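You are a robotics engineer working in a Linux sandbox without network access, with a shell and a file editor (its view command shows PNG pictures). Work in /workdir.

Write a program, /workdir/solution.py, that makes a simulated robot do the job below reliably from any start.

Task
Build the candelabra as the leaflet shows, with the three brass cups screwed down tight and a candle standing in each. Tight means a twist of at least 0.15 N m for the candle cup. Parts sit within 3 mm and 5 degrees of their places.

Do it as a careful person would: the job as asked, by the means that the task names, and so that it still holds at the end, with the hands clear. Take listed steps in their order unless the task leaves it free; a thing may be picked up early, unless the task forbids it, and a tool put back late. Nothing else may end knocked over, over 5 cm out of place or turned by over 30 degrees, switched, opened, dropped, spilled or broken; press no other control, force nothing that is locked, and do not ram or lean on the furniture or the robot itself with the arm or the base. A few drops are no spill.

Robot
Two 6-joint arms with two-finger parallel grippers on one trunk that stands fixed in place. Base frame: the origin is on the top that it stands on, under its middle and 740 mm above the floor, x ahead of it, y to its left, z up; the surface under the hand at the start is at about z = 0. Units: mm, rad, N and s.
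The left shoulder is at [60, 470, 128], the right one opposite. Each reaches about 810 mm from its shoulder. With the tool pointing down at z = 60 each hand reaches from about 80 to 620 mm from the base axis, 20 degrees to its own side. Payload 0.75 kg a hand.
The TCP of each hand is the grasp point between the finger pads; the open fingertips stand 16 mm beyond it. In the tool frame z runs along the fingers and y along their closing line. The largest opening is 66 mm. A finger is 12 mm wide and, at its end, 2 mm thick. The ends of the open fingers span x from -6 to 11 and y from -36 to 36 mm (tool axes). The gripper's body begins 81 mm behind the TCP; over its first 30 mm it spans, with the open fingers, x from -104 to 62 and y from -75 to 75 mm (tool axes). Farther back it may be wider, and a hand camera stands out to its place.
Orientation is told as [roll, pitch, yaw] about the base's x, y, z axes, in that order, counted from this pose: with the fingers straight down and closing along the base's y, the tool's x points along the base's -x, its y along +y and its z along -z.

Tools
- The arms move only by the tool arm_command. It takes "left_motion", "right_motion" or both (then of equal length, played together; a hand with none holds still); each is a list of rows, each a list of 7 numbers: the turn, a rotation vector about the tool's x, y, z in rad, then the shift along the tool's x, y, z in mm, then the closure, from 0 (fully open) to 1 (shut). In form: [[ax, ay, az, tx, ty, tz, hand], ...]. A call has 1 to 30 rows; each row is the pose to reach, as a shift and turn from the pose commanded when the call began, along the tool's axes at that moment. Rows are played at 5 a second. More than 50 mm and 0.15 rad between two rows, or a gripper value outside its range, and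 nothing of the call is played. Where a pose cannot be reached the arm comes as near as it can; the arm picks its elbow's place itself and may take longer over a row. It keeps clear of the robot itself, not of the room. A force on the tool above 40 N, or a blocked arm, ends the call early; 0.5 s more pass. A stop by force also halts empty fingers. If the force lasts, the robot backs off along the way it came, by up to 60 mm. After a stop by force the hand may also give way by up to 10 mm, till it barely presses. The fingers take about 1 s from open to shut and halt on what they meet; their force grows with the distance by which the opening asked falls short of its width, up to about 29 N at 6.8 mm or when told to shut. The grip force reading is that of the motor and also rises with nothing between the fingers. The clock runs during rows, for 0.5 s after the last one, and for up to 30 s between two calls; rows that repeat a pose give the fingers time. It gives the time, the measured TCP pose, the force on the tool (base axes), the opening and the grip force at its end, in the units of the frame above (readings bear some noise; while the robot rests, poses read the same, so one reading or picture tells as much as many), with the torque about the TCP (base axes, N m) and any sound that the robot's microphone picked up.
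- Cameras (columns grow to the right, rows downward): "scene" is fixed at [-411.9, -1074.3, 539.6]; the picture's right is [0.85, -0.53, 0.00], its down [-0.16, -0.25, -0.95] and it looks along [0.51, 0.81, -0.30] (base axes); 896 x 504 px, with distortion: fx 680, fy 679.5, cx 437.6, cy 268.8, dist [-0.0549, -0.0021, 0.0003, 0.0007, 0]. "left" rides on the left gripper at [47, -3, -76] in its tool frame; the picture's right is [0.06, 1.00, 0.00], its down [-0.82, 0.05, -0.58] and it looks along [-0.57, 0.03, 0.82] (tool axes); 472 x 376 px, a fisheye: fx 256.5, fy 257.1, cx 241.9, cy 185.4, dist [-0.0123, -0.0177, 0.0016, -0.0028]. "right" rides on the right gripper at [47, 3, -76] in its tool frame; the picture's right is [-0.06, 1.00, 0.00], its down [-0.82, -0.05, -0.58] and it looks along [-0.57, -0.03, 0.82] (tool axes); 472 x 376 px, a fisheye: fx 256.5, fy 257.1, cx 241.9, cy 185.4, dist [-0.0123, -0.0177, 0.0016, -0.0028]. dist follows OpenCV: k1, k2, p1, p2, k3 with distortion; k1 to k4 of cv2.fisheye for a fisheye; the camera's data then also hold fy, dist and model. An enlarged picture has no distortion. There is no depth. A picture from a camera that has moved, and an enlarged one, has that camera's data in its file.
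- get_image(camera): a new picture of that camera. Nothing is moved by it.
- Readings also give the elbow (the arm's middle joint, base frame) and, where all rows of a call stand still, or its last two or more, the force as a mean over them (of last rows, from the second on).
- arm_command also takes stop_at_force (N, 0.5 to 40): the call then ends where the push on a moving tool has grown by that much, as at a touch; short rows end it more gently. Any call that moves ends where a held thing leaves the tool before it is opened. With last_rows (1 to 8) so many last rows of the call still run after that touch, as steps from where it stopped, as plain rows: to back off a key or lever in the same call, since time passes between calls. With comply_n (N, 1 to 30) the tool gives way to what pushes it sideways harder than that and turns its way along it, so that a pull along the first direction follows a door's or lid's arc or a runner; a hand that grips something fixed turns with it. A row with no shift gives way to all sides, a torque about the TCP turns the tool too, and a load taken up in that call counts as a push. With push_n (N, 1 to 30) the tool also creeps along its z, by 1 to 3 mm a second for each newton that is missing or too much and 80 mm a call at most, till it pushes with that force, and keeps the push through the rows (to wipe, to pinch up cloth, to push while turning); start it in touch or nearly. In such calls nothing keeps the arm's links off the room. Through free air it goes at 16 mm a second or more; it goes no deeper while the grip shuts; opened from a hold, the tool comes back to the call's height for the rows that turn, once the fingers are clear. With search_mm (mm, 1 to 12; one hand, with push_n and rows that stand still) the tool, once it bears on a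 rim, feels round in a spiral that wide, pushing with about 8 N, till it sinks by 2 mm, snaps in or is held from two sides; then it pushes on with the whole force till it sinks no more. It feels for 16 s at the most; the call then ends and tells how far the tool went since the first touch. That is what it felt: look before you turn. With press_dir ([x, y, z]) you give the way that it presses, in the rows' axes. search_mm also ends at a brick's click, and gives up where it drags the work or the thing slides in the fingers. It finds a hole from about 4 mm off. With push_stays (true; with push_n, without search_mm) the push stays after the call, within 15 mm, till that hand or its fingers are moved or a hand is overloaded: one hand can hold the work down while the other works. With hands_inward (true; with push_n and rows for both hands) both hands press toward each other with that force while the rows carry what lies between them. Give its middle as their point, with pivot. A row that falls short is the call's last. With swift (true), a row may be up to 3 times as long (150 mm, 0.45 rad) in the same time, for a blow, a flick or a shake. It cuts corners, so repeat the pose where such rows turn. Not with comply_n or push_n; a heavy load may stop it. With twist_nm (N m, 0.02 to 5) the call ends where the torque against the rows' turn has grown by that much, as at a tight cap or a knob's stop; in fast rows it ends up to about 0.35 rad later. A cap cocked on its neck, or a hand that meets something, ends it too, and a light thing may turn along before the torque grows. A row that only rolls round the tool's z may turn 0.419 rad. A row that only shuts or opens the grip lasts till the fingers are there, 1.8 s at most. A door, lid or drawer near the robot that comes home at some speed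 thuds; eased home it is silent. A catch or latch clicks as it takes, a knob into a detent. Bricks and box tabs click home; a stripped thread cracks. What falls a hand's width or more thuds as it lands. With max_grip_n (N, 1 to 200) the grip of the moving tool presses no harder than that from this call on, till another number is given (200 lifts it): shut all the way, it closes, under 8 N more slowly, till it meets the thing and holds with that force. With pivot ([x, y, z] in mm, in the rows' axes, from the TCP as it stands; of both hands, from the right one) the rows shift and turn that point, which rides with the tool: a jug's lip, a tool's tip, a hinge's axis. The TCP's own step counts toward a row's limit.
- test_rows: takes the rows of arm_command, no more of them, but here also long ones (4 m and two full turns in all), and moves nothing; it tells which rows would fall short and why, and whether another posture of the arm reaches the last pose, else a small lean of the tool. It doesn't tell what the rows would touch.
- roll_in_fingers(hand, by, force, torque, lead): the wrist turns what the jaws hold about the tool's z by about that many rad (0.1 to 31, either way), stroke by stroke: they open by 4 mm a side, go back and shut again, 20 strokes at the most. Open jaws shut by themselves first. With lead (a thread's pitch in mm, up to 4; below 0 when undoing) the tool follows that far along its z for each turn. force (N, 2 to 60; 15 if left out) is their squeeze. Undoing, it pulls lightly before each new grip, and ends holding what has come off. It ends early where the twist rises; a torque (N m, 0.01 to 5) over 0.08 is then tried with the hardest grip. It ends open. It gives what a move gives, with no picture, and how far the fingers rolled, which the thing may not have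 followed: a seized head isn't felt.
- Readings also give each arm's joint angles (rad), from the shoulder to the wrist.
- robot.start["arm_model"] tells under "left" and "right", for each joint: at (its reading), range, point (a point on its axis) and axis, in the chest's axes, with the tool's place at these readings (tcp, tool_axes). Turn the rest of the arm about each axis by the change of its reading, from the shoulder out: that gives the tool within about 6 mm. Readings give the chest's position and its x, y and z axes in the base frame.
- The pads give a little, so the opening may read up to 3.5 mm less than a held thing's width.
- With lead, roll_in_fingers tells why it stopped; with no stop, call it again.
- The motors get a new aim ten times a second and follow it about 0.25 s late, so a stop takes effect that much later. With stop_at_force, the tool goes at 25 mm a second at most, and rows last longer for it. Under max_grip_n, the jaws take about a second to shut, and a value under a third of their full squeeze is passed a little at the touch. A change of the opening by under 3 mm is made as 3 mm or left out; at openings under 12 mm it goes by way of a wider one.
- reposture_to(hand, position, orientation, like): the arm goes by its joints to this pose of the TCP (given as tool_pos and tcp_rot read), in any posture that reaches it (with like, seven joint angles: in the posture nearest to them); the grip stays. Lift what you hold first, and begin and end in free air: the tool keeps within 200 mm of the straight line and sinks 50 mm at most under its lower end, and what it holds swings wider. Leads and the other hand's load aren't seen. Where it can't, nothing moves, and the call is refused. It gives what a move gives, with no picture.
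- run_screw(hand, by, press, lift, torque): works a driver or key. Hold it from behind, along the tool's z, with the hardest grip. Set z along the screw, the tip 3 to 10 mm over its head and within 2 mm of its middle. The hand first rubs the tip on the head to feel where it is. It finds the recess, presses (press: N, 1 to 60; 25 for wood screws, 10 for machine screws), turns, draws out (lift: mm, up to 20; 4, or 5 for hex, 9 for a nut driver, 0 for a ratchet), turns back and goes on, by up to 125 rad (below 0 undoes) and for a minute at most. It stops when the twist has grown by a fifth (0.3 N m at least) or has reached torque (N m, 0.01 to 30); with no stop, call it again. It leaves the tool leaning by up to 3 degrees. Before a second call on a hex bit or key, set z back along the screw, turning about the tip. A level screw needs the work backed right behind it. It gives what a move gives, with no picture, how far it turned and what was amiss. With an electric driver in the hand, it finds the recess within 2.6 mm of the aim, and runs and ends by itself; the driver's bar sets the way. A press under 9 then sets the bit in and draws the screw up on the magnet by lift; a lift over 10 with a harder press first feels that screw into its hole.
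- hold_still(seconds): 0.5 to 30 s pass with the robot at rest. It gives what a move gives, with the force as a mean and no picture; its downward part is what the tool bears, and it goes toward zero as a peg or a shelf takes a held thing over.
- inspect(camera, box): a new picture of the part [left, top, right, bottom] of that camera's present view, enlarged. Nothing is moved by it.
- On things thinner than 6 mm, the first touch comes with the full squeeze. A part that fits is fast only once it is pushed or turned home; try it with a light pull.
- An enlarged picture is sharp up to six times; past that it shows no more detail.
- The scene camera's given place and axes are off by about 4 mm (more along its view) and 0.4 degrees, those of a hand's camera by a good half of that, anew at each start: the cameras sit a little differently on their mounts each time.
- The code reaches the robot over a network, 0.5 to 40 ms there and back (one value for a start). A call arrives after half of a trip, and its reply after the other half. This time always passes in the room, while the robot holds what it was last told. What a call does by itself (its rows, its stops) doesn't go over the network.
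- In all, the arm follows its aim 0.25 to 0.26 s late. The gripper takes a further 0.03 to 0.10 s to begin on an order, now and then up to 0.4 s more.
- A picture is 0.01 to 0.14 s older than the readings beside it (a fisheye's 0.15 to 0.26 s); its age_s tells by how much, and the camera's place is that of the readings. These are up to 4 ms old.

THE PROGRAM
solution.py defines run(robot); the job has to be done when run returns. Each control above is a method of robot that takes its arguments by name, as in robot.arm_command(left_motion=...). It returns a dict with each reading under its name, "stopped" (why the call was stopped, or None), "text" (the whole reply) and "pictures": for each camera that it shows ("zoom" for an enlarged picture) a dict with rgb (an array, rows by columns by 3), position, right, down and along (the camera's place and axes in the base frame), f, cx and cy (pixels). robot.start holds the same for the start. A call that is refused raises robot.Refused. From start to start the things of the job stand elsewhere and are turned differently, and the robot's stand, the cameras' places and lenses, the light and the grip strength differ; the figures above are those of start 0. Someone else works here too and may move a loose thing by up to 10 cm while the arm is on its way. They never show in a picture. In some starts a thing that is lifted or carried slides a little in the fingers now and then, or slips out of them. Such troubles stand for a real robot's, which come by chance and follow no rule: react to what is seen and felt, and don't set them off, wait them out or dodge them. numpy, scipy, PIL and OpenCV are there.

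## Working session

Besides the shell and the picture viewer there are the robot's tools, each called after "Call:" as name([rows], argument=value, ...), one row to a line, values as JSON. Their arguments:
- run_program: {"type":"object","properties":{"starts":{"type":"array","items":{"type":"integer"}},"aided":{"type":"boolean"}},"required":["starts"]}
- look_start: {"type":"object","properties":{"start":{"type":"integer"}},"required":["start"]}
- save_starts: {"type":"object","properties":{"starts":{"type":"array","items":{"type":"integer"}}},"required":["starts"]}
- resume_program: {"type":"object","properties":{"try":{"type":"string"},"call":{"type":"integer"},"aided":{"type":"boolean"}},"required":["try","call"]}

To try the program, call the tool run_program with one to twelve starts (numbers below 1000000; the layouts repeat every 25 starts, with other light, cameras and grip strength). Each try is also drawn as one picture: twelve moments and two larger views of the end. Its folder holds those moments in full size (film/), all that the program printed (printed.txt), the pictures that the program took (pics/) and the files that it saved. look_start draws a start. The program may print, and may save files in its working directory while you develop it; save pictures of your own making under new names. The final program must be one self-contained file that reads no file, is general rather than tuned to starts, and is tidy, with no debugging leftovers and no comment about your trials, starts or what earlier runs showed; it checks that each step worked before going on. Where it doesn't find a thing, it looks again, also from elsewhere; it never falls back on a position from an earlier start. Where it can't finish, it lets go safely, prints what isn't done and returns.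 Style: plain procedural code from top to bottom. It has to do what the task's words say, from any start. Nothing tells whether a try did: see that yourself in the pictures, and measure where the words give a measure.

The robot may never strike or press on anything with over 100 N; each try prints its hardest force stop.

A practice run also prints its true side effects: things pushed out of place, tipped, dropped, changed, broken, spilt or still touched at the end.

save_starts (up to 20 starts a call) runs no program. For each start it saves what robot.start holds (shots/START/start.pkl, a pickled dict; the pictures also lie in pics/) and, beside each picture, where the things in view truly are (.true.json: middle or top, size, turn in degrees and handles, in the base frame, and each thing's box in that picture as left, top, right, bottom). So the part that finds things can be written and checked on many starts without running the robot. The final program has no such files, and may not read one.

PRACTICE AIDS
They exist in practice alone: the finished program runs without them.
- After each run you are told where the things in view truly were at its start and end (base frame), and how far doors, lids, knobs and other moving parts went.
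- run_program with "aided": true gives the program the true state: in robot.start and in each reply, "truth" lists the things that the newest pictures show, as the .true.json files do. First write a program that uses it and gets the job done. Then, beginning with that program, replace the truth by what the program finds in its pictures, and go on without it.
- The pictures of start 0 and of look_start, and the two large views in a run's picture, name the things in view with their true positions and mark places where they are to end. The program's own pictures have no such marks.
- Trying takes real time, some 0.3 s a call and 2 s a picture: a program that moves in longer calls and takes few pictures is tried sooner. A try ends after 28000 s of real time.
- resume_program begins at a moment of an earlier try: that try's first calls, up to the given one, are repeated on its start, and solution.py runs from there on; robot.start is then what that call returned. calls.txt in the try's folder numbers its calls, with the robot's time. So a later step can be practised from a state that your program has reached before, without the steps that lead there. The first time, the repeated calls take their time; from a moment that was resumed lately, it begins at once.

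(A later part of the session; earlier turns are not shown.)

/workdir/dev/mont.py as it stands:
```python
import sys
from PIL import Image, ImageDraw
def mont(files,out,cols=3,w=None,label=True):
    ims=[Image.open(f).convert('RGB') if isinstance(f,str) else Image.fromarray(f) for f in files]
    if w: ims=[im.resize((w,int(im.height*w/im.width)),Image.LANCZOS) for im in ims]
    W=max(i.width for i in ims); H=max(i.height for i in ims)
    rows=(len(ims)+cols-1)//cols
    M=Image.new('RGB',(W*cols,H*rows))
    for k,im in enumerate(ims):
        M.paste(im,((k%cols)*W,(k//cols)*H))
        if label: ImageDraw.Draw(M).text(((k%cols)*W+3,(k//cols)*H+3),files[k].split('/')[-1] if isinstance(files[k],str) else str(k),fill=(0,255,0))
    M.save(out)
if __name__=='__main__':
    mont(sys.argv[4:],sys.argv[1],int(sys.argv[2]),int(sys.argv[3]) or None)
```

Call:
run_program(starts=[116,117,118,119,120,121,122,123,124,100,101,103])

```text
start 116: the program ran to its end; ended at 1084 s after 937 calls; force stops 0; side effects: none; picture: runs/037_start116/film.png
truly, at the start (base frame, mm): candelabra foot middle [192.0, 183.0, 83.0], turned -103.0 degrees; china stem middle [195.0, -200.0, 50.0], turned 180.0 degrees; brass collar middle [197.0, -263.0, 19.0], turned 161.0 degrees; brass arm middle [270.0, -260.0, 42.0], turned -90.0 degrees; drip pan middle [198.0, 485.0, 19.0], turned 180.0 degrees; dinner candle middle [365.0, -235.0, 78.0], turned 180.0 degrees; drip pan middle [198.0, 400.0, 19.0], turned 180.0 degrees; dinner candle middle [365.0, -295.0, 78.0], turned 180.0 degrees; drip pan middle [198.0, 313.0, 19.0], turned 179.0 degrees; dinner candle middle [365.0, -355.0, 78.0], turned 180.0 degrees; candle cup middle [282.0, 485.0, 30.0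], turned 180.0 degrees; candle cup middle [282.0, 400.0, 30.0], turned 180.0 degrees; candle cup middle [282.0, 315.0, 30.0], turned 180.0 degrees; leaflet middle [475.0, 351.0, 133.0], turned -103.0 degrees
truly, at the end (base frame, mm): candelabra foot middle [261.0, 37.0, 83.0], turned -86.0 degrees; china stem middle [261.0, 37.0, 72.0], turned 94.0 degrees; brass collar middle [262.0, 37.0, 116.0], turned -85.0 degrees; brass arm middle [261.0, 37.0, 125.0], turned -154.0 degrees; drip pan middle [180.0, -3.0, 143.0], turned -142.0 degrees; dinner candle middle [342.0, 77.0, 227.0], turned -67.0 degrees; drip pan middle [342.0, 76.0, 143.0], turned 67.0 degrees; dinner candle middle [261.0, 37.0, 243.0], turned -52.0 degrees; drip pan middle [261.0, 37.0, 159.0], turned -131.0 degrees; dinner candle middle [179.0, -3.0, 227.0], turned 154.0 degrees; candle cup middle [180.0, -3.0, 160.0], turned 155.0 degrees; candle cup middle [342.0, 77.0, 160.0], turned -146.0 degrees; candle cup middle [261.0, 37.0, 176.0], turned 164.0 degrees; leaflet middle [475.0, 351.0, 133.0], turned -103.0 degrees
The candelabra is built.

start 117: the program ran to its end; ended at 1092 s after 929 calls; force stops 0; side effects: none; picture: runs/037_start117/film.png
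truly, at the start (base frame, mm): candelabra foot middle [207.0, 119.0, 83.0], turned -96.0 degrees; china stem middle [195.0, -200.0, 50.0], turned 180.0 degrees; brass collar middle [211.0, -328.0, 19.0], turned 168.0 degrees; brass arm middle [270.0, -260.0, 42.0], turned -90.0 degrees; drip pan middle [198.0, 485.0, 19.0], turned 180.0 degrees; dinner candle middle [365.0, -235.0, 78.0], turned 180.0 degrees; drip pan middle [198.0, 400.0, 19.0], turned 180.0 degrees; dinner candle middle [365.0, -295.0, 78.0], turned 180.0 degrees; drip pan middle [198.0, 315.0, 19.0], turned 180.0 degrees; dinner candle middle [365.0, -355.0, 78.0], turned 180.0 degrees; candle cup middle [282.0, 485.0, 30.0], turned 180.0 degrees; candle cup middle [282.0, 400.0, 30.0], turned 180.0 degrees; candle cup middle [282.0, 315.0, 30.0], turned 180.0 degrees; leaflet middle [559.0, 374.0, 133.0], turned -106.0 degrees
truly, at the end (base frame, mm): candelabra foot middle [269.0, 42.0, 83.0], turned -65.0 degrees; china stem middle [269.0, 42.0, 72.0], turned -63.0 degrees; brass collar middle [269.0, 42.0, 116.0], turned -67.0 degrees; brass arm middle [268.0, 42.0, 125.0], turned -158.0 degrees; drip pan middle [184.0, 8.0, 143.0], turned -165.0 degrees; dinner candle middle [352.0, 75.0, 227.0], turned -51.0 degrees; drip pan middle [352.0, 74.0, 143.0], turned 90.0 degrees; dinner candle middle [269.0, 42.0, 243.0], turned -52.0 degrees; drip pan middle [269.0, 41.0, 159.0], turned 94.0 degrees; dinner candle middle [184.0, 8.0, 227.0], turned -41.0 degrees; candle cup middle [184.0, 8.0, 160.0], turned -135.0 degrees; candle cup middle [352.0, 75.0, 160.0], turned -146.0 degrees; candle cup middle [269.0, 42.0, 176.0], turned -178.0 degrees; leaflet middle [559.0, 374.0, 133.0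], turned -106.0 degrees; jar medallion middle [160.0, 700.0, 16.0], turned -90.0 degrees
The candelabra is built.

start 118: the program ran to its end; ended at 1140 s after 961 calls; force stops 0; side effects: none; picture: runs/037_start118/film.png
truly, at the start (base frame, mm): candelabra foot middle [245.0, 116.0, 83.0], turned -85.0 degrees; china stem middle [245.0, -250.0, 50.0], turned 180.0 degrees; brass collar middle [266.0, -315.0, 19.0], turned 155.0 degrees; brass arm middle [320.0, -310.0, 42.0], turned -90.0 degrees; drip pan middle [270.0, 446.0, 19.0], turned -180.0 degrees; dinner candle middle [415.0, -285.0, 78.0], turned -180.0 degrees; drip pan middle [263.0, 373.0, 19.0], turned 179.0 degrees; dinner candle middle [415.0, -345.0, 78.0], turned -180.0 degrees; drip pan middle [270.0, 295.0, 19.0], turned -174.0 degrees; dinner candle middle [415.0, -405.0, 78.0], turned -180.0 degrees; candle cup middle [332.0, 435.0, 30.0], turned 180.0 degrees; candle cup middle [332.0, 350.0, 30.0], turned 180.0 degrees; candle cup middle [332.0, 265.0, 30.0], turned 180.0 degrees; leaflet middle [610.0, 294.0, 133.0], turned -75.0 degrees
truly, at the end (base frame, mm): candelabra foot middle [264.0, 43.0, 83.0], turned -96.0 degrees; china stem middle [264.0, 43.0, 72.0], turned 70.0 degrees; brass collar middle [264.0, 43.0, 116.0], turned -96.0 degrees; brass arm middle [263.0, 43.0, 125.0], turned 20.0 degrees; drip pan middle [348.0, 74.0, 143.0], turned 136.0 degrees; dinner candle middle [348.0, 75.0, 227.0], turned -66.0 degrees; drip pan middle [179.0, 12.0, 143.0], turned 124.0 degrees; dinner candle middle [264.0, 42.0, 243.0], turned -48.0 degrees; drip pan middle [264.0, 42.0, 159.0], turned 141.0 degrees; dinner candle middle [179.0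, 12.0, 227.0], turned 157.0 degrees; candle cup middle [348.0, 74.0, 160.0], turned -151.0 degrees; candle cup middle [179.0, 12.0, 160.0], turned -169.0 degrees; candle cup middle [264.0, 43.0, 176.0], turned -149.0 degrees; jar medallion middle [210.0, 650.0, 16.0], turned -90.0 degrees; brass bridge middle [120.0, 650.0, 24.0], turned -90.0 degrees; leaflet middle [610.0, 294.0, 133.0], turned -75.0 degrees
The candelabra is built.

start 119: the program ran to its end; ended at 1177 s after 977 calls; force stops 0; side effects: none; picture: runs/037_start119/film.png
truly, at the start (base frame, mm): candelabra foot middle [224.0, 141.0, 83.0], turned -126.0 degrees; china stem middle [195.0, -200.0, 50.0], turned 180.0 degrees; brass collar middle [214.0, -325.0, 19.0], turned 169.0 degrees; brass arm middle [270.0, -260.0, 42.0], turned -90.0 degrees; drip pan middle [198.0, 485.0, 19.0], turned 180.0 degrees; dinner candle middle [365.0, -235.0, 78.0], turned 180.0 degrees; drip pan middle [222.0, 383.0, 19.0], turned 178.0 degrees; dinner candle middle [365.0, -295.0, 78.0], turned 180.0 degrees; drip pan middle [198.0, 315.0, 19.0], turned 180.0 degrees; dinner candle middle [365.0, -355.0, 78.0], turned 180.0 degrees; candle cup middle [282.0, 485.0, 30.0], turned 180.0 degrees; candle cup middle [282.0, 400.0, 30.0], turned 180.0 degrees; candle cup middle [282.0, 315.0, 30.0], turned 180.0 degrees; leaflet middle [484.0, 345.0, 133.0], turned -105.0 degrees
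truly, at the end (base frame, mm): candelabra foot middle [244.0, 40.0, 83.0], turned 154.0 degrees; china stem middle [244.0, 39.0, 72.0], turned -117.0 degrees; brass collar middle [244.0, 39.0, 116.0], turned -62.0 degrees; brass arm middle [244.0, 40.0, 125.0], turned 27.0 degrees; drip pan middle [324.0, 81.0, 143.0], turned 57.0 degrees; dinner candle middle [324.0, 81.0, 227.0], turned -72.0 degrees; drip pan middle [164.0, -1.0, 143.0], turned 30.0 degrees; dinner candle middle [243.0, 33.0, 243.0], turned -61.0 degrees; drip pan middle [244.0, 40.0, 159.0], turned 52.0 degrees; dinner candle middle [164.0, -1.0, 227.0], turned -60.0 degrees; candle cup middle [324.0, 81.0, 160.0], turned 139.0 degrees; candle cup middle [164.0, -1.0, 160.0], turned 150.0 degrees; candle cup middle [244.0, 40.0, 176.0], turned 3.0 degrees; leaflet middle [484.0, 345.0, 133.0], turned -105.0 degrees; jar medallion middle [160.0, 700.0, 16.0], turned -90.0 degrees
Setback: the hand does not get to the pan
The candelabra is built.

start 120: the program ran to its end; ended at 1246 s after 1044 calls; force stops 0; side effects: none; picture: runs/037_start120/film.png
truly, at the start (base frame, mm): candelabra foot middle [209.0, 135.0, 83.0], turned -84.0 degrees; china stem middle [195.0, -200.0, 50.0], turned 180.0 degrees; brass collar middle [225.0, -299.0, 19.0], turned 174.0 degrees; brass arm middle [270.0, -260.0, 42.0], turned -90.0 degrees; drip pan middle [221.0, 469.0, 19.0], turned -175.0 degrees; dinner candle middle [365.0, -235.0, 78.0], turned 180.0 degrees; drip pan middle [198.0, 400.0, 19.0], turned 180.0 degrees; dinner candle middle [365.0, -295.0, 78.0], turned 180.0 degrees; drip pan middle [198.0, 315.0, 19.0], turned 180.0 degrees; dinner candle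 middle [365.0, -355.0, 78.0], turned 180.0 degrees; candle cup middle [282.0, 485.0, 30.0], turned 180.0 degrees; candle cup middle [282.0, 400.0, 30.0], turned 180.0 degrees; candle cup middle [282.0, 315.0, 30.0], turned 180.0 degrees; leaflet middle [540.0, 376.0, 133.0], turned -108.0 degrees
truly, at the end (base frame, mm): candelabra foot middle [265.0, 42.0, 83.0], turned -39.0 degrees; china stem middle [265.0, 43.0, 72.0], turned 80.0 degrees; brass collar middle [264.0, 42.0, 116.0], turned -106.0 degrees; brass arm middle [265.0, 42.0, 125.0], turned -155.0 degrees; drip pan middle [183.0, 3.0, 143.0], turned 13.0 degrees; dinner candle middle [346.0, 80.0, 227.0], turned -67.0 degrees; drip pan middle [345.0, 79.0, 143.0], turned -116.0 degrees; dinner candle middle [265.0, 42.0, 243.0], turned -67.0 degrees; drip pan middle [265.0, 41.0, 159.0], turned -95.0 degrees; dinner candle middle [183.0, 3.0, 227.0], turned 153.0 degrees; candle cup middle [183.0, 3.0, 160.0], turned -31.0 degrees; candle cup middle [346.0, 80.0, 160.0], turned -150.0 degrees; candle cup middle [265.0, 42.0, 176.0], turned -171.0 degrees; leaflet middle [540.0, 376.0, 133.0], turned -108.0 degrees; jar medallion middle [160.0, 700.0, 16.0], turned -90.0 degrees
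Setback: the foot is not where it was expected
Setback: the cup slipped out of the fingers
The candelabra is built.

start 121: the program ran to its end; ended at 1221 s after 1008 calls; force stops 0; side effects: none; picture: runs/037_start121/film.png
truly, at the start (base frame, mm): candelabra foot middle [243.0, 82.0, 83.0], turned -87.0 degrees; china stem middle [245.0, -250.0, 50.0], turned 180.0 degrees; brass collar middle [257.0, -378.0, 19.0], turned 155.0 degrees; brass arm middle [320.0, -310.0, 42.0], turned -90.0 degrees; drip pan middle [248.0, 435.0, 19.0], turned 180.0 degrees; dinner candle middle [415.0, -285.0, 78.0], turned 180.0 degrees; drip pan middle [271.0, 362.0, 19.0], turned -176.0 degrees; dinner candle middle [415.0, -345.0, 78.0], turned 180.0 degrees; drip pan middle [248.0, 265.0, 19.0], turned 180.0 degrees; dinner candle middle [415.0, -405.0, 78.0], turned 180.0 degrees; candle cup middle [332.0, 435.0, 30.0], turned 180.0 degrees; candle cup middle [332.0, 350.0, 30.0], turned 180.0 degrees; candle cup middle [332.0, 265.0, 30.0], turned 180.0 degrees; leaflet middle [642.0, 240.0, 133.0], turned -86.0 degrees
truly, at the end (base frame, mm): candelabra foot middle [270.0, 49.0, 83.0], turned -93.0 degrees; china stem middle [270.0, 49.0, 72.0], turned -49.0 degrees; brass collar middle [271.0, 49.0, 116.0], turned -64.0 degrees; brass arm middle [270.0, 49.0, 125.0], turned 21.0 degrees; drip pan middle [354.0, 81.0, 143.0], turned -142.0 degrees; dinner candle middle [355.0, 82.0, 227.0], turned -51.0 degrees; drip pan middle [187.0, 16.0, 143.0], turned 17.0 degrees; dinner candle middle [270.0, 49.0, 243.0], turned -51.0 degrees; drip pan middle [271.0, 49.0, 159.0], turned 109.0 degrees; dinner candle middle [187.0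, 16.0, 227.0], turned -25.0 degrees; candle cup middle [354.0, 82.0, 160.0], turned -167.0 degrees; candle cup middle [187.0, 16.0, 160.0], turned -155.0 degrees; candle cup middle [270.0, 49.0, 176.0], turned -46.0 degrees; jar medallion middle [210.0, 650.0, 16.0], turned -90.0 degrees
Setback: the foot is not where it was expected
The candelabra is built.

start 122: the program ran to its end; ended at 1159 s after 1004 calls; force stops 0; side effects: none; picture: runs/037_start122/film.png
truly, at the start (base frame, mm): candelabra foot middle [225.0, 110.0, 83.0], turned -69.0 degrees; china stem middle [245.0, -250.0, 50.0], turned 180.0 degrees; brass collar middle [274.0, -376.0, 19.0], turned 162.0 degrees; brass arm middle [320.0, -310.0, 42.0], turned -90.0 degrees; drip pan middle [248.0, 435.0, 19.0], turned 180.0 degrees; dinner candle middle [415.0, -285.0, 78.0], turned 180.0 degrees; drip pan middle [248.0, 350.0, 19.0], turned 173.0 degrees; dinner candle middle [415.0, -345.0, 78.0], turned 180.0 degrees; drip pan middle [248.0, 265.0, 19.0], turned 180.0 degrees; dinner candle middle [415.0, -405.0, 78.0], turned 180.0 degrees; candle cup middle [332.0, 435.0, 30.0], turned 180.0 degrees; candle cup middle [332.0, 350.0, 30.0], turned 180.0 degrees; candle cup middle [332.0, 265.0, 30.0], turned 180.0 degrees; leaflet middle [599.0, 296.0, 133.0], turned -76.0 degrees
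truly, at the end (base frame, mm): candelabra foot middle [258.0, 42.0, 83.0], turned -67.0 degrees; china stem middle [259.0, 42.0, 72.0], turned -80.0 degrees; brass collar middle [258.0, 42.0, 116.0], turned -91.0 degrees; brass arm middle [258.0, 42.0, 125.0], turned 27.0 degrees; drip pan middle [339.0, 83.0, 143.0], turned 49.0 degrees; dinner candle middle [338.0, 83.0, 227.0], turned -51.0 degrees; drip pan middle [177.0, 2.0, 143.0], turned 90.0 degrees; dinner candle middle [258.0, 42.0, 243.0], turned -37.0 degrees; drip pan middle [258.0, 42.0, 159.0], turned -59.0 degrees; dinner candle middle [177.0, 2.0, 227.0], turned -26.0 degrees; candle cup middle [338.0, 83.0, 160.0], turned -160.0 degrees; candle cup middle [178.0, 2.0, 160.0], turned -119.0 degrees; candle cup middle [258.0, 42.0, 176.0], turned -113.0 degrees; jar medallion middle [210.0, 650.0, 16.0], turned -90.0 degrees; leaflet middle [599.0, 296.0, 133.0], turned -76.0 degrees; brass bridge middle [120.0, 650.0, 24.0], turned -90.0 degrees
The candelabra is built.

start 123: the program ran to its end; ended at 1181 s after 1032 calls; force stops 0; side effects: none; picture: runs/037_start123/film.png
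truly, at the start (base frame, mm): candelabra foot middle [262.0, 125.0, 83.0], turned -85.0 degrees; china stem middle [245.0, -200.0, 50.0], turned 180.0 degrees; brass collar middle [265.0, -258.0, 19.0], turned -156.0 degrees; brass arm middle [320.0, -260.0, 42.0], turned -90.0 degrees; drip pan middle [248.0, 485.0, 19.0], turned 180.0 degrees; dinner candle middle [415.0, -235.0, 78.0], turned 180.0 degrees; drip pan middle [248.0, 400.0, 19.0], turned 180.0 degrees; dinner candle middle [415.0, -295.0, 78.0], turned 180.0 degrees; drip pan middle [273.0, 311.0, 19.0], turned -176.0 degrees; dinner candle middle [415.0, -355.0, 78.0], turned 180.0 degrees; candle cup middle [332.0, 485.0, 30.0], turned 180.0 degrees; candle cup middle [332.0, 400.0, 30.0], turned 180.0 degrees; candle cup middle [332.0, 315.0, 30.0], turned 180.0 degrees; leaflet middle [559.0, 385.0, 133.0], turned -80.0 degrees
truly, at the end (base frame, mm): candelabra foot middle [263.0, 41.0, 83.0], turned -104.0 degrees; china stem middle [263.0, 41.0, 72.0], turned -48.0 degrees; brass collar middle [264.0, 41.0, 116.0], turned -76.0 degrees; brass arm middle [263.0, 41.0, 125.0], turned 20.0 degrees; drip pan middle [348.0, 72.0, 143.0], turned 49.0 degrees; dinner candle middle [348.0, 72.0, 227.0], turned -51.0 degrees; drip pan middle [179.0, 10.0, 143.0], turned -48.0 degrees; dinner candle middle [264.0, 41.0, 243.0], turned -37.0 degrees; drip pan middle [263.0, 41.0, 159.0], turned -123.0 degrees; dinner candle middle [179.0, 9.0, 227.0], turned -26.0 degrees; candle cup middle [348.0, 72.0, 160.0], turned -163.0 degrees; candle cup middle [179.0, 10.0, 160.0], turned -142.0 degrees; candle cup middle [263.0, 41.0, 176.0], turned -104.0 degrees; leaflet middle [559.0, 385.0,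 133.0], turned -80.0 degrees; jar medallion middle [210.0, 700.0, 16.0], turned -90.0 degrees
Setback: the collar is not where it was expected
The candelabra is built.

start 124: the program ran to its end; ended at 1151 s after 1026 calls; force stops 0; side effects: none; picture: runs/037_start124/film.png
truly, at the start (base frame, mm): candelabra foot middle [239.0, 133.0, 83.0], turned -85.0 degrees; china stem middle [245.0, -200.0, 50.0], turned 180.0 degrees; brass collar middle [249.0, -269.0, 19.0], turned 178.0 degrees; brass arm middle [320.0, -260.0, 42.0], turned -90.0 degrees; drip pan middle [248.0, 485.0, 19.0], turned -180.0 degrees; dinner candle middle [415.0, -235.0, 78.0], turned -180.0 degrees; drip pan middle [271.0, 413.0, 19.0], turned -172.0 degrees; dinner candle middle [415.0, -295.0, 78.0], turned -180.0 degrees; drip pan middle [271.0, 338.0, 19.0], turned -175.0 degrees; dinner candle middle [415.0, -355.0, 78.0], turned -180.0 degrees; candle cup middle [332.0, 485.0, 30.0], turned 180.0 degrees; candle cup middle [332.0, 400.0, 30.0], turned 180.0 degrees; candle cup middle [332.0, 315.0, 30.0], turned 180.0 degrees; leaflet middle [573.0, 386.0, 133.0], turned -99.0 degrees
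truly, at the end (base frame, mm): candelabra foot middle [259.0, 45.0, 83.0], turned -82.0 degrees; china stem middle [259.0, 45.0, 72.0], turned 131.0 degrees; brass collar middle [259.0, 45.0, 116.0], turned 131.0 degrees; brass arm middle [259.0, 45.0, 125.0], turned -157.0 degrees; drip pan middle [176.0, 10.0, 143.0], turned -162.0 degrees; dinner candle middle [342.0, 80.0, 227.0], turned -51.0 degrees; drip pan middle [342.0, 80.0, 143.0], turned 43.0 degrees; dinner candle middle [259.0, 45.0, 243.0], turned -41.0 degrees; drip pan middle [259.0, 45.0, 159.0], turned 71.0 degrees; dinner candle middle [176.0, 9.0, 227.0], turned 154.0 degrees; candle cup middle [176.0, 10.0, 160.0], turned 168.0 degrees; candle cup middle [342.0, 80.0, 160.0], turned -145.0 degrees; candle cup middle [259.0, 45.0, 176.0], turned -146.0 degrees; leaflet middle [573.0, 386.0, 133.0], turned -99.0 degrees; jar medallion middle [210.0, 700.0, 16.0], turned -90.0 degrees
The candelabra is built.

start 100: the program ran to its end; ended at 1180 s after 988 calls; force stops 0; side effects: none; picture: runs/037_start100/film.png
truly, at the start (base frame, mm): candelabra foot middle [242.0, 92.0, 83.0], turned -114.0 degrees; china stem middle [195.0, -250.0, 50.0], turned 180.0 degrees; brass collar middle [204.0, -384.0, 19.0], turned -177.0 degrees; brass arm middle [270.0, -310.0, 42.0], turned -90.0 degrees; drip pan middle [219.0, 449.0, 19.0], turned -179.0 degrees; dinner candle middle [365.0, -285.0, 78.0], turned 180.0 degrees; drip pan middle [224.0, 374.0, 19.0], turned 176.0 degrees; dinner candle middle [365.0, -345.0, 78.0], turned 180.0 degrees; drip pan middle [215.0, 304.0, 19.0], turned 178.0 degrees; dinner candle middle [365.0, -405.0, 78.0], turned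 180.0 degrees; candle cup middle [282.0, 435.0, 30.0], turned 180.0 degrees; candle cup middle [282.0, 350.0, 30.0], turned 180.0 degrees; candle cup middle [282.0, 265.0, 30.0], turned 180.0 degrees; leaflet middle [441.0, 364.0, 133.0], turned -90.0 degrees
truly, at the end (base frame, mm): candelabra foot middle [268.0, 50.0, 83.0], turned -113.0 degrees; china stem middle [269.0, 50.0, 72.0], turned -137.0 degrees; brass collar middle [268.0, 50.0, 116.0], turned -28.0 degrees; brass arm middle [268.0, 50.0, 125.0], turned -162.0 degrees; drip pan middle [353.0, 77.0, 143.0], turned 6.0 degrees; dinner candle middle [354.0, 77.0, 227.0], turned -75.0 degrees; drip pan middle [182.0, 22.0, 143.0], turned 156.0 degrees; dinner candle middle [268.0, 50.0, 243.0], turned -46.0 degrees; drip pan middle [268.0, 49.0, 159.0], turned -113.0 degrees; dinner candle middle [182.0, 22.0, 227.0], turned -16.0 degrees; candle cup middle [354.0, 77.0, 160.0], turned -165.0 degrees; candle cup middle [183.0, 22.0, 160.0], turned 165.0 degrees; candle cup middle [268.0, 50.0, 176.0], turned -107.0 degrees; leaflet middle [441.0, 364.0, 133.0], turned -90.0 degrees
Setback: the arm slipped out of the fingers
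The candelabra is built.

start 101: the program ran to its end; ended at 1165 s after 1012 calls; force stops 0; side effects: none; picture: runs/037_start101/film.png
truly, at the start (base frame, mm): candelabra foot middle [298.0, 180.0, 83.0], turned -75.0 degrees; china stem middle [245.0, -200.0, 50.0], turned 180.0 degrees; brass collar middle [261.0, -255.0, 19.0], turned -178.0 degrees; brass arm middle [320.0, -260.0, 42.0], turned -90.0 degrees; drip pan middle [269.0, 472.0, 19.0], turned -174.0 degrees; dinner candle middle [415.0, -235.0, 78.0], turned 180.0 degrees; drip pan middle [248.0, 400.0, 19.0], turned 180.0 degrees; dinner candle middle [415.0, -295.0, 78.0], turned 180.0 degrees; drip pan middle [248.0, 315.0, 19.0], turned 180.0 degrees; dinner candle middle [415.0, -355.0, 78.0], turned 180.0 degrees; candle cup middle [332.0, 485.0, 30.0], turned 180.0 degrees; candle cup middle [332.0, 400.0, 30.0], turned 180.0 degrees; candle cup middle [332.0, 315.0, 30.0], turned 180.0 degrees; leaflet middle [571.0, 378.0, 133.0], turned -109.0 degrees
truly, at the end (base frame, mm): candelabra foot middle [264.0, 42.0, 83.0], turned -83.0 degrees; china stem middle [263.0, 43.0, 72.0], turned 129.0 degrees; brass collar middle [264.0, 43.0, 116.0], turned -70.0 degrees; brass arm middle [264.0, 43.0, 125.0], turned -161.0 degrees; drip pan middle [179.0, 13.0, 143.0], turned -179.0 degrees; dinner candle middle [349.0, 73.0, 227.0], turned -52.0 degrees; drip pan middle [349.0, 72.0, 143.0], turned 31.0 degrees; dinner candle middle [264.0, 42.0, 243.0], turned -52.0 degrees; drip pan middle [264.0, 43.0, 159.0], turned 177.0 degrees; dinner candle middle [179.0, 12.0, 227.0], turned 154.0 degrees; candle cup middle [179.0, 13.0, 160.0], turned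 -168.0 degrees; candle cup middle [348.0, 73.0, 160.0], turned -162.0 degrees; candle cup middle [264.0, 42.0, 176.0], turned -75.0 degrees; leaflet middle [571.0, 378.0, 133.0], turned -109.0 degrees; jar medallion middle [210.0, 700.0, 16.0], turned -90.0 degrees
The candelabra is built.

start 103: the program ran to its end; ended at 1126 s after 956 calls; force stops 0; side effects: none; picture: runs/037_start103/film.png
truly, at the start (base frame, mm): candelabra foot middle [268.0, 102.0, 83.0], turned -89.0 degrees; china stem middle [245.0, -250.0, 50.0], turned 180.0 degrees; brass collar middle [264.0, -322.0, 19.0], turned 175.0 degrees; brass arm middle [320.0, -310.0, 42.0], turned -90.0 degrees; drip pan middle [248.0, 435.0, 19.0], turned 180.0 degrees; dinner candle middle [415.0, -285.0, 78.0], turned 180.0 degrees; drip pan middle [248.0, 350.0, 19.0], turned 180.0 degrees; dinner candle middle [415.0, -345.0, 78.0], turned 180.0 degrees; drip pan middle [248.0, 265.0, 19.0], turned 180.0 degrees; dinner candle middle [415.0, -405.0, 78.0], turned 180.0 degrees; candle cup middle [332.0, 435.0, 30.0], turned 180.0 degrees; candle cup middle [332.0, 350.0, 30.0], turned 180.0 degrees; candle cup middle [332.0, 265.0, 30.0], turned 180.0 degrees; leaflet middle [588.0, 347.0, 133.0], turned -75.0 degrees
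truly, at the end (base frame, mm): candelabra foot middle [258.0, 43.0, 83.0], turned -108.0 degrees; china stem middle [258.0, 44.0, 72.0], turned 151.0 degrees; brass collar middle [258.0, 44.0, 116.0], turned -83.0 degrees; brass arm middle [257.0, 44.0, 125.0], turned 16.0 degrees; drip pan middle [343.0, 68.0, 143.0], turned -87.0 degrees; dinner candle middle [344.0, 68.0, 227.0], turned -63.0 degrees; drip pan middle [170.0, 19.0, 143.0], turned 28.0 degrees; dinner candle middle [258.0, 44.0, 243.0], turned -52.0 degrees; drip pan middle [258.0, 43.0, 159.0], turned 35.0 degrees; dinner candle middle [171.0, 18.0, 227.0], turned 154.0 degrees; candle cup middle [344.0, 68.0, 160.0], turned -153.0 degrees; candle cup middle [171.0, 19.0, 160.0], turned -158.0 degrees; candle cup middle [258.0, 43.0, 176.0], turned -119.0 degrees; leaflet middle [588.0, 347.0, 133.0], turned -75.0 degrees; jar medallion middle [210.0, 650.0, 16.0], turned -90.0 degrees
The candelabra is built.
```

View /workdir/runs/037_start119/film.png

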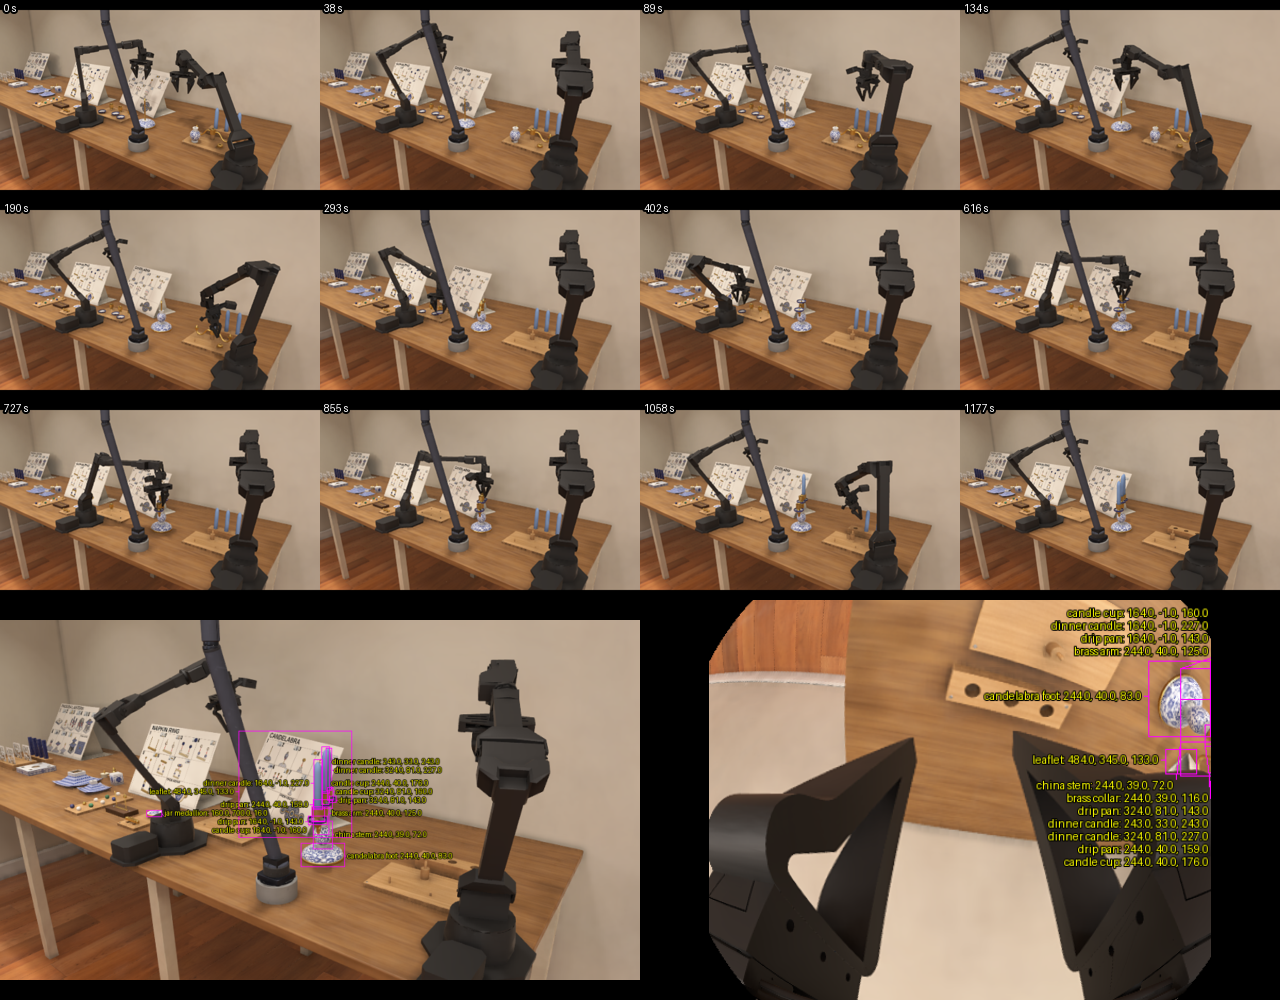

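```bash
cd /workdir; ls runs/037_start119/film; ls runs/037_start119/pics/*.png | sed 's#.*/##' | sort -n | tail -60 | tr '\n' ' '; echo; tail -130 runs/037_start119/calls.txt | awk '{printf "%s:%s:%s ", $1,$2,substr($4,1,3)}'
```

```text
00_0s.png
01_38s.png
02_89s.png
03_134s.png
04_190s.png
05_293s.png
06_402s.png
07_616s.png
08_727s.png
09_855s.png
10_1058s.png
11_1177s.png
905_zoom.png 906_zoom.png 908_zoom.png 909_zoom.png 911_zoom.png 912_zoom.png 917_zoom.png 918_zoom.png 923_zoom.png 924_zoom.png 929_zoom.png 931_zoom.png 933_zoom.png 935_zoom.png 937_zoom.png 940_zoom.png 941_zoom.png 942_zoom.png 944_zoom.png 945_zoom.png 949_zoom.png 950_zoom.png 958_zoom.png 959_zoom.png 964_zoom.png 965_zoom.png 966_zoom.png 970_zoom.png 972_zoom.png 974_zoom.png 976_zoom.png 979_zoom.png 982_zoom.png 983_zoom.png 984_zoom.png 985_zoom.png 987_zoom.png 988_zoom.png 990_zoom.png 991_zoom.png 999_zoom.png 1000_zoom.png 1005_zoom.png 1006_zoom.png 1007_zoom.png 1011_zoom.png 1012_zoom.png 1014_zoom.png 1015_zoom.png 1016_zoom.png 1020_zoom.png 1021_zoom.png 1023_zoom.png 1024_zoom.png 1025_zoom.png 1029_zoom.png 1030_zoom.png 1032_zoom.png 1033_zoom.png 1034_zoom.png 
848:1035.9:ins 849:1036.0:ins 850:1037.4:arm 851:1037.9:ins 852:1038.2:ins 853:1040.4:arm 854:1040.9:ins 855:1041.1:ins 856:1042.3:arm 857:1043.0:arm 858:1043.8:arm 859:1045.5:arm 860:1046.0:ins 861:1046.2:ins 862:1047.5:arm 863:1048.4:arm 864:1049.8:arm 865:1051.7:arm 866:1052.2:ins 867:1052.2:ins 868:1053.9:arm 869:1058.5:arm 870:1059.6:arm 871:1060.1:ins 872:1062.0:arm 873:1062.4:ins 874:1064.1:arm 875:1064.6:ins 876:1066.2:arm 877:1066.7:ins 878:1068.9:arm 879:1069.3:ins 880:1074.2:arm 881:1077.3:arm 882:1077.8:ins 883:1078.0:ins 884:1078.2:ins 885:1079.7:arm 886:1080.2:ins 887:1080.4:ins 888:1081.5:arm 889:1083.0:arm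 890:1083.7:arm 891:1084.2:ins 892:1084.3:ins 893:1085.4:arm 894:1086.3:arm 895:1087.0:arm 896:1087.8:arm 897:1088.5:arm 898:1089.2:arm 899:1090.6:arm 900:1091.0:ins 901:1091.2:ins 902:1092.5:arm 903:1093.7:arm 904:1095.0:arm 905:1096.9:arm 906:1097.4:ins 907:1097.6:ins 908:1097.8:ins 909:1099.7:arm 910:1104.3:arm 911:1106.0:arm 912:1106.5:ins 913:1108.1:arm 914:1108.6:ins 915:1110.3:arm 916:1110.7:ins 917:1112.4:arm 918:1112.9:ins 919:1115.0:arm 920:1115.5:ins 921:1120.4:arm 922:1123.4:arm 923:1123.8:ins 924:1124.0:ins 925:1124.2:ins 926:1124.3:ins 927:1125.7:arm 928:1126.2:ins 929:1126.5:ins 930:1128.3:arm 931:1128.8:ins 932:1129.0:ins 933:1130.0:arm 934:1130.8:arm 935:1131.5:arm 936:1132.2:arm 937:1132.9:arm 938:1133.7:arm 939:1135.2:arm 940:1135.7:ins 941:1135.9:ins 942:1137.4:arm 943:1139.0:arm 944:1140.3:arm 945:1142.2:arm 946:1142.7:ins 947:1142.9:ins 948:1143.1:ins 949:1144.6:arm 950:1146.3:arm 951:1148.5:arm 952:1149.0:ins 953:1149.3:ins 954:1151.9:arm 955:1152.4:ins 956:1152.5:ins 957:1152.8:ins 958:1154.1:arm 959:1155.9:arm 960:1158.2:arm 961:1158.7:ins 962:1159.0:ins 963:1161.6:arm 964:1162.1:ins 965:1162.3:ins 966:1162.6:ins 967:1163.9:arm 968:1165.7:arm 969:1168.0:arm 970:1168.5:ins 971:1168.8:ins 972:1171.4:arm 973:1171.9:ins 974:1172.1:ins 975:1172.3:ins 976:1176.2:arm 977:1177.0:arm 
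```

```bash
cd /workdir; P=runs/037_start119/pics; python3 dev/mont.py /tmp/m1.png 6 260 $(for n in 940 941 942 944 945 949 950 958 959 964 965 966 1005 1006 1007 1014 1015 1016 1023 1024 1025 1032 1033 1034; do echo $P/${n}_zoom.png; done)
```

```text
(no output)
```

View /tmp/m1.png

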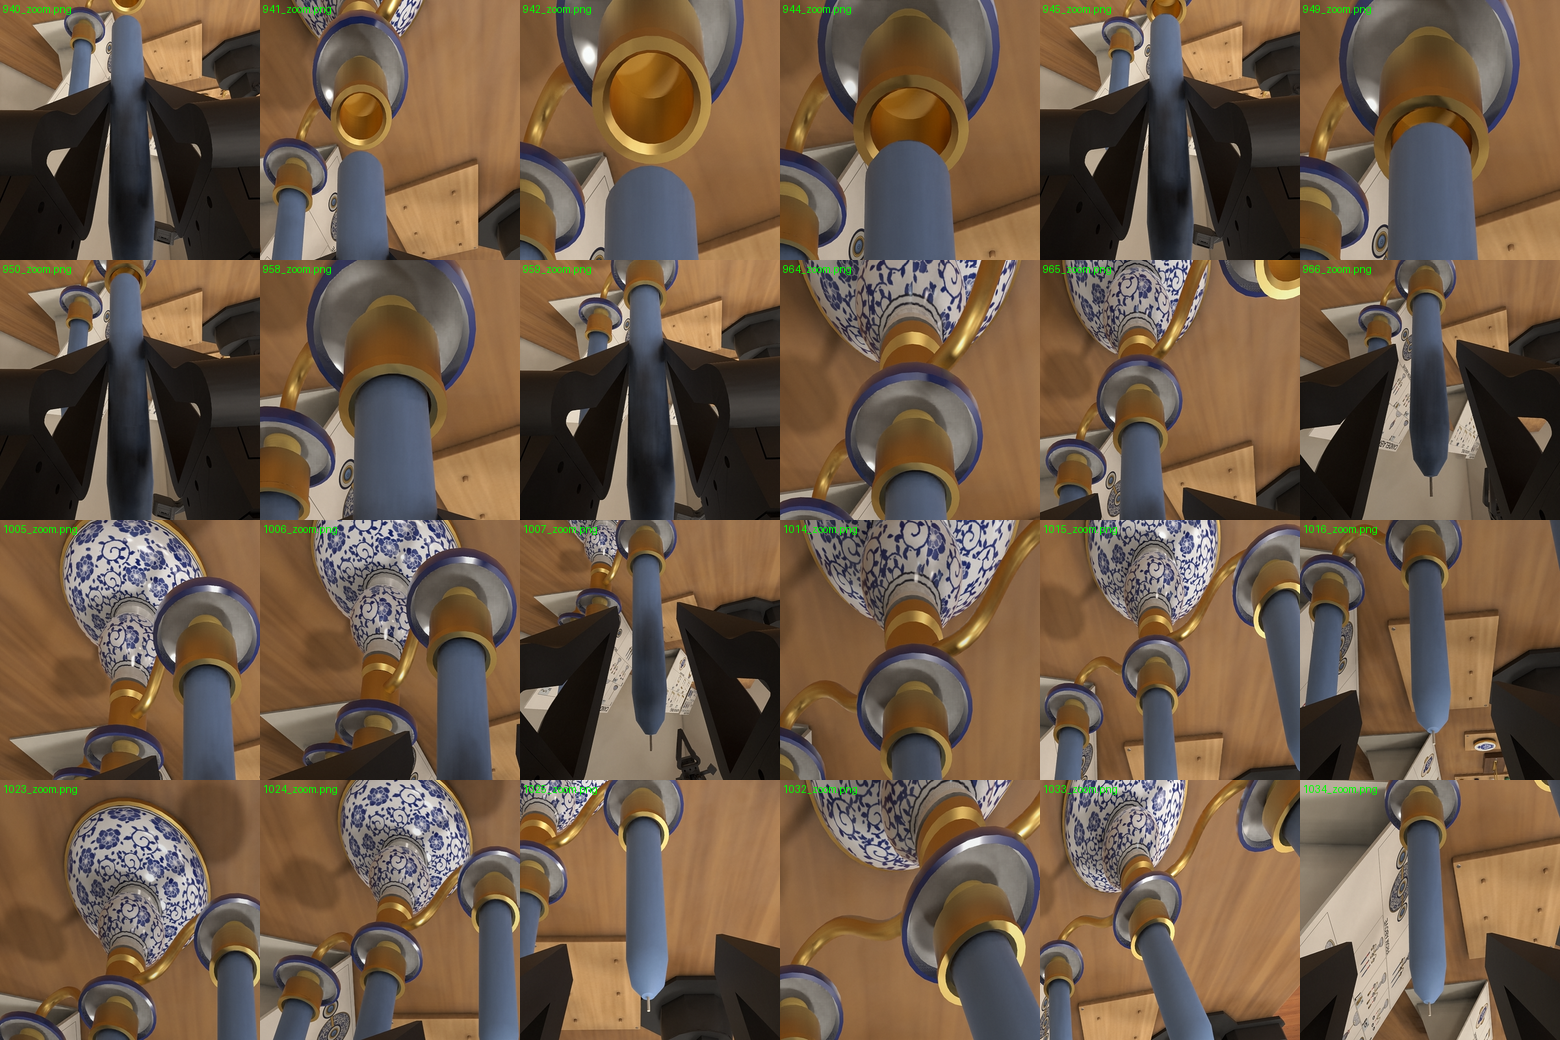

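```bash
cd /workdir; ls dev; cat dev/build.sh; cat dev/final.sh; sed -n 1,140p dev/x1.py; cat dev/ev.sh; sed -n 893,910p runs/037_start119/calls.txt; head -3 runs/037_start119/calls.txt
```

```text
__pycache__
a.png
an1.pkl
an1.py
an2.py
an2_10.pkl
an2_10.png
an2_15.pkl
an2_15.png
an2_22.pkl
an2_22.png
an2_3.pkl
an2_3.png
an3.py
an4.py
an5.py
an6.py
an7.py
b.png
build.sh
dbg.py
drop.py
ed.py
ev.sh
exp1.py
exp2.py
exp3.py
exp4.py
exp5.py
final.sh
final_v1.py
final_v2.py
geo.py
lg.sh
lib0.py
m0.png
m12.png
m18.png
m24.png
m6.png
mc.py
mont.py
ortho.py
p1.py
p1_old.py
p2.py
p3.py
p4.py
p5.py
p5_old.py
p6.py
p6_old.py
p7.py
p8.py
plan.py
plot.py
prof.pkl
prof.py
prof2.py
sum.sh
t1.py
t2.py
tab.py
tab.txt
tpeg.py
twide.py
v1
v2
vis0.py
wides.py
x1.py
x2.py
x3.py
x4.py
x5.py
x6.py
#!/bin/bash
# build.sh X... : development build with dev/X.py as the job
cd /workdir; cat dev/p[1-7].py dev/dbg.py $(for x in "$@"; do echo dev/$x.py; done) > solution.py; python3 -m py_compile solution.py
#!/bin/bash
# final build
cd /workdir; cat dev/p[1-8].py | grep -v '#DEV' > solution.py; python3 -m py_compile solution.py; grep -n 'trace(' solution.py; wc solution.py


def run(robot):
    label = restore(robot)
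    if label is None:
        begin(Spy(robot))
        state['kit'] = [new_thing(k) for k in ['foot', 'stem', 'collar', 'arm'] + ['pan'] * 3 + ['cup'] * 3 + ['candle'] * 3]
    left, right = hands['left'], hands['right']
    kit = state['kit']
    (foot, stem, collar, arm), pans, cups, candles = kit[:4], kit[4:7], kit[7:10], kit[10:]
    state['foot'] = foot

    def s_find():
        find_kit(foot, stem, collar, arm, pans, cups, candles)
        place_foot(foot)

    def s_stack():
        fit_part(right, stem, foot, UP * 34, 132)
        fit_part(right, collar, foot, UP * 109, 57)
        fit_part(right, arm, foot, UP * 123, 43, [about_z(ARM_YAW), about_z(ARM_YAW + np.pi)])

    def s_pans():
        for host, seat in ((foot, UP * 153), (arm, STUDS[0]), (arm, STUDS[1])):
            fit_part(left, next_of(pans), host, seat, 13)

    def s_cups():
        for host, seat in ((foot, UP * 153), (arm, STUDS[0]), (arm, STUDS[1])):
            fit_part(left, next_of(cups), host, seat + UP * 5.4, 7.6)

    def s_candles():
        for cup in sorted(cups, key=lambda t: -np.linalg.norm(pose_of(t)[0] - SHOULDERS['right'])):
            fit_part(right, next_of(candles), cup, UP * 15, 21)
        for candle in candles:
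            if candle['fitted']:
                fit_part(right, candle, candle['on'], UP * 15, 21)

    steps = [s_find, s_stack, s_pans, s_cups, s_candles]
    try:
        for step in steps[[s.__name__ for s in steps].index(label) if label else 0:]:
            if step.__name__ != label:
                checkpoint(step.__name__)
            step()
        print('DONE')
    except Exception as trouble:
        import traceback
        log(traceback.format_exc())
        print('FAILED', step.__name__, repr(trouble))
    finally:
        dev_save()
    clear_hands()
#!/bin/bash
# ev.sh run [from to]: events of a run
grep -E 'DROP|TROUBLE|GAVE|examine|grip |placed|!!|NEWKEY|leaflet|Error|FAILED|RETRY' runs/$1/log.txt | awk -v a=${2:-0} -v b=${3:-99999} '{t=$1; gsub(/[^0-9]/,"",t); if (substr($1,1,1)=="[") last=t+0; if (last>=a && last<=b) print}' | sed -E 's/\[\{.name.: .leaflet., //; s/.size.*yaw/yaw/; s/, .tilt.*//; s/([0-9]\.[0-9])[0-9]{4,}/\1/g' | cut -c1-${4:-130} | uniq -s 6
893 1085.4 s arm_command
894 1086.3 s arm_command
895 1087.0 s arm_command
896 1087.8 s arm_command
897 1088.5 s arm_command
898 1089.2 s arm_command
899 1090.6 s arm_command
900 1091.0 s inspect
901 1091.2 s inspect
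902 1092.5 s arm_command
903 1093.7 s arm_command
904 1095.0 s arm_command
905 1096.9 s arm_command
906 1097.4 s inspect
907 1097.6 s inspect
908 1097.8 s inspect
909 1099.7 s arm_command
910 1104.3 s arm_command
1 2.0 s arm_command
2 5.7 s arm_command
3 8.5 s arm_command
```

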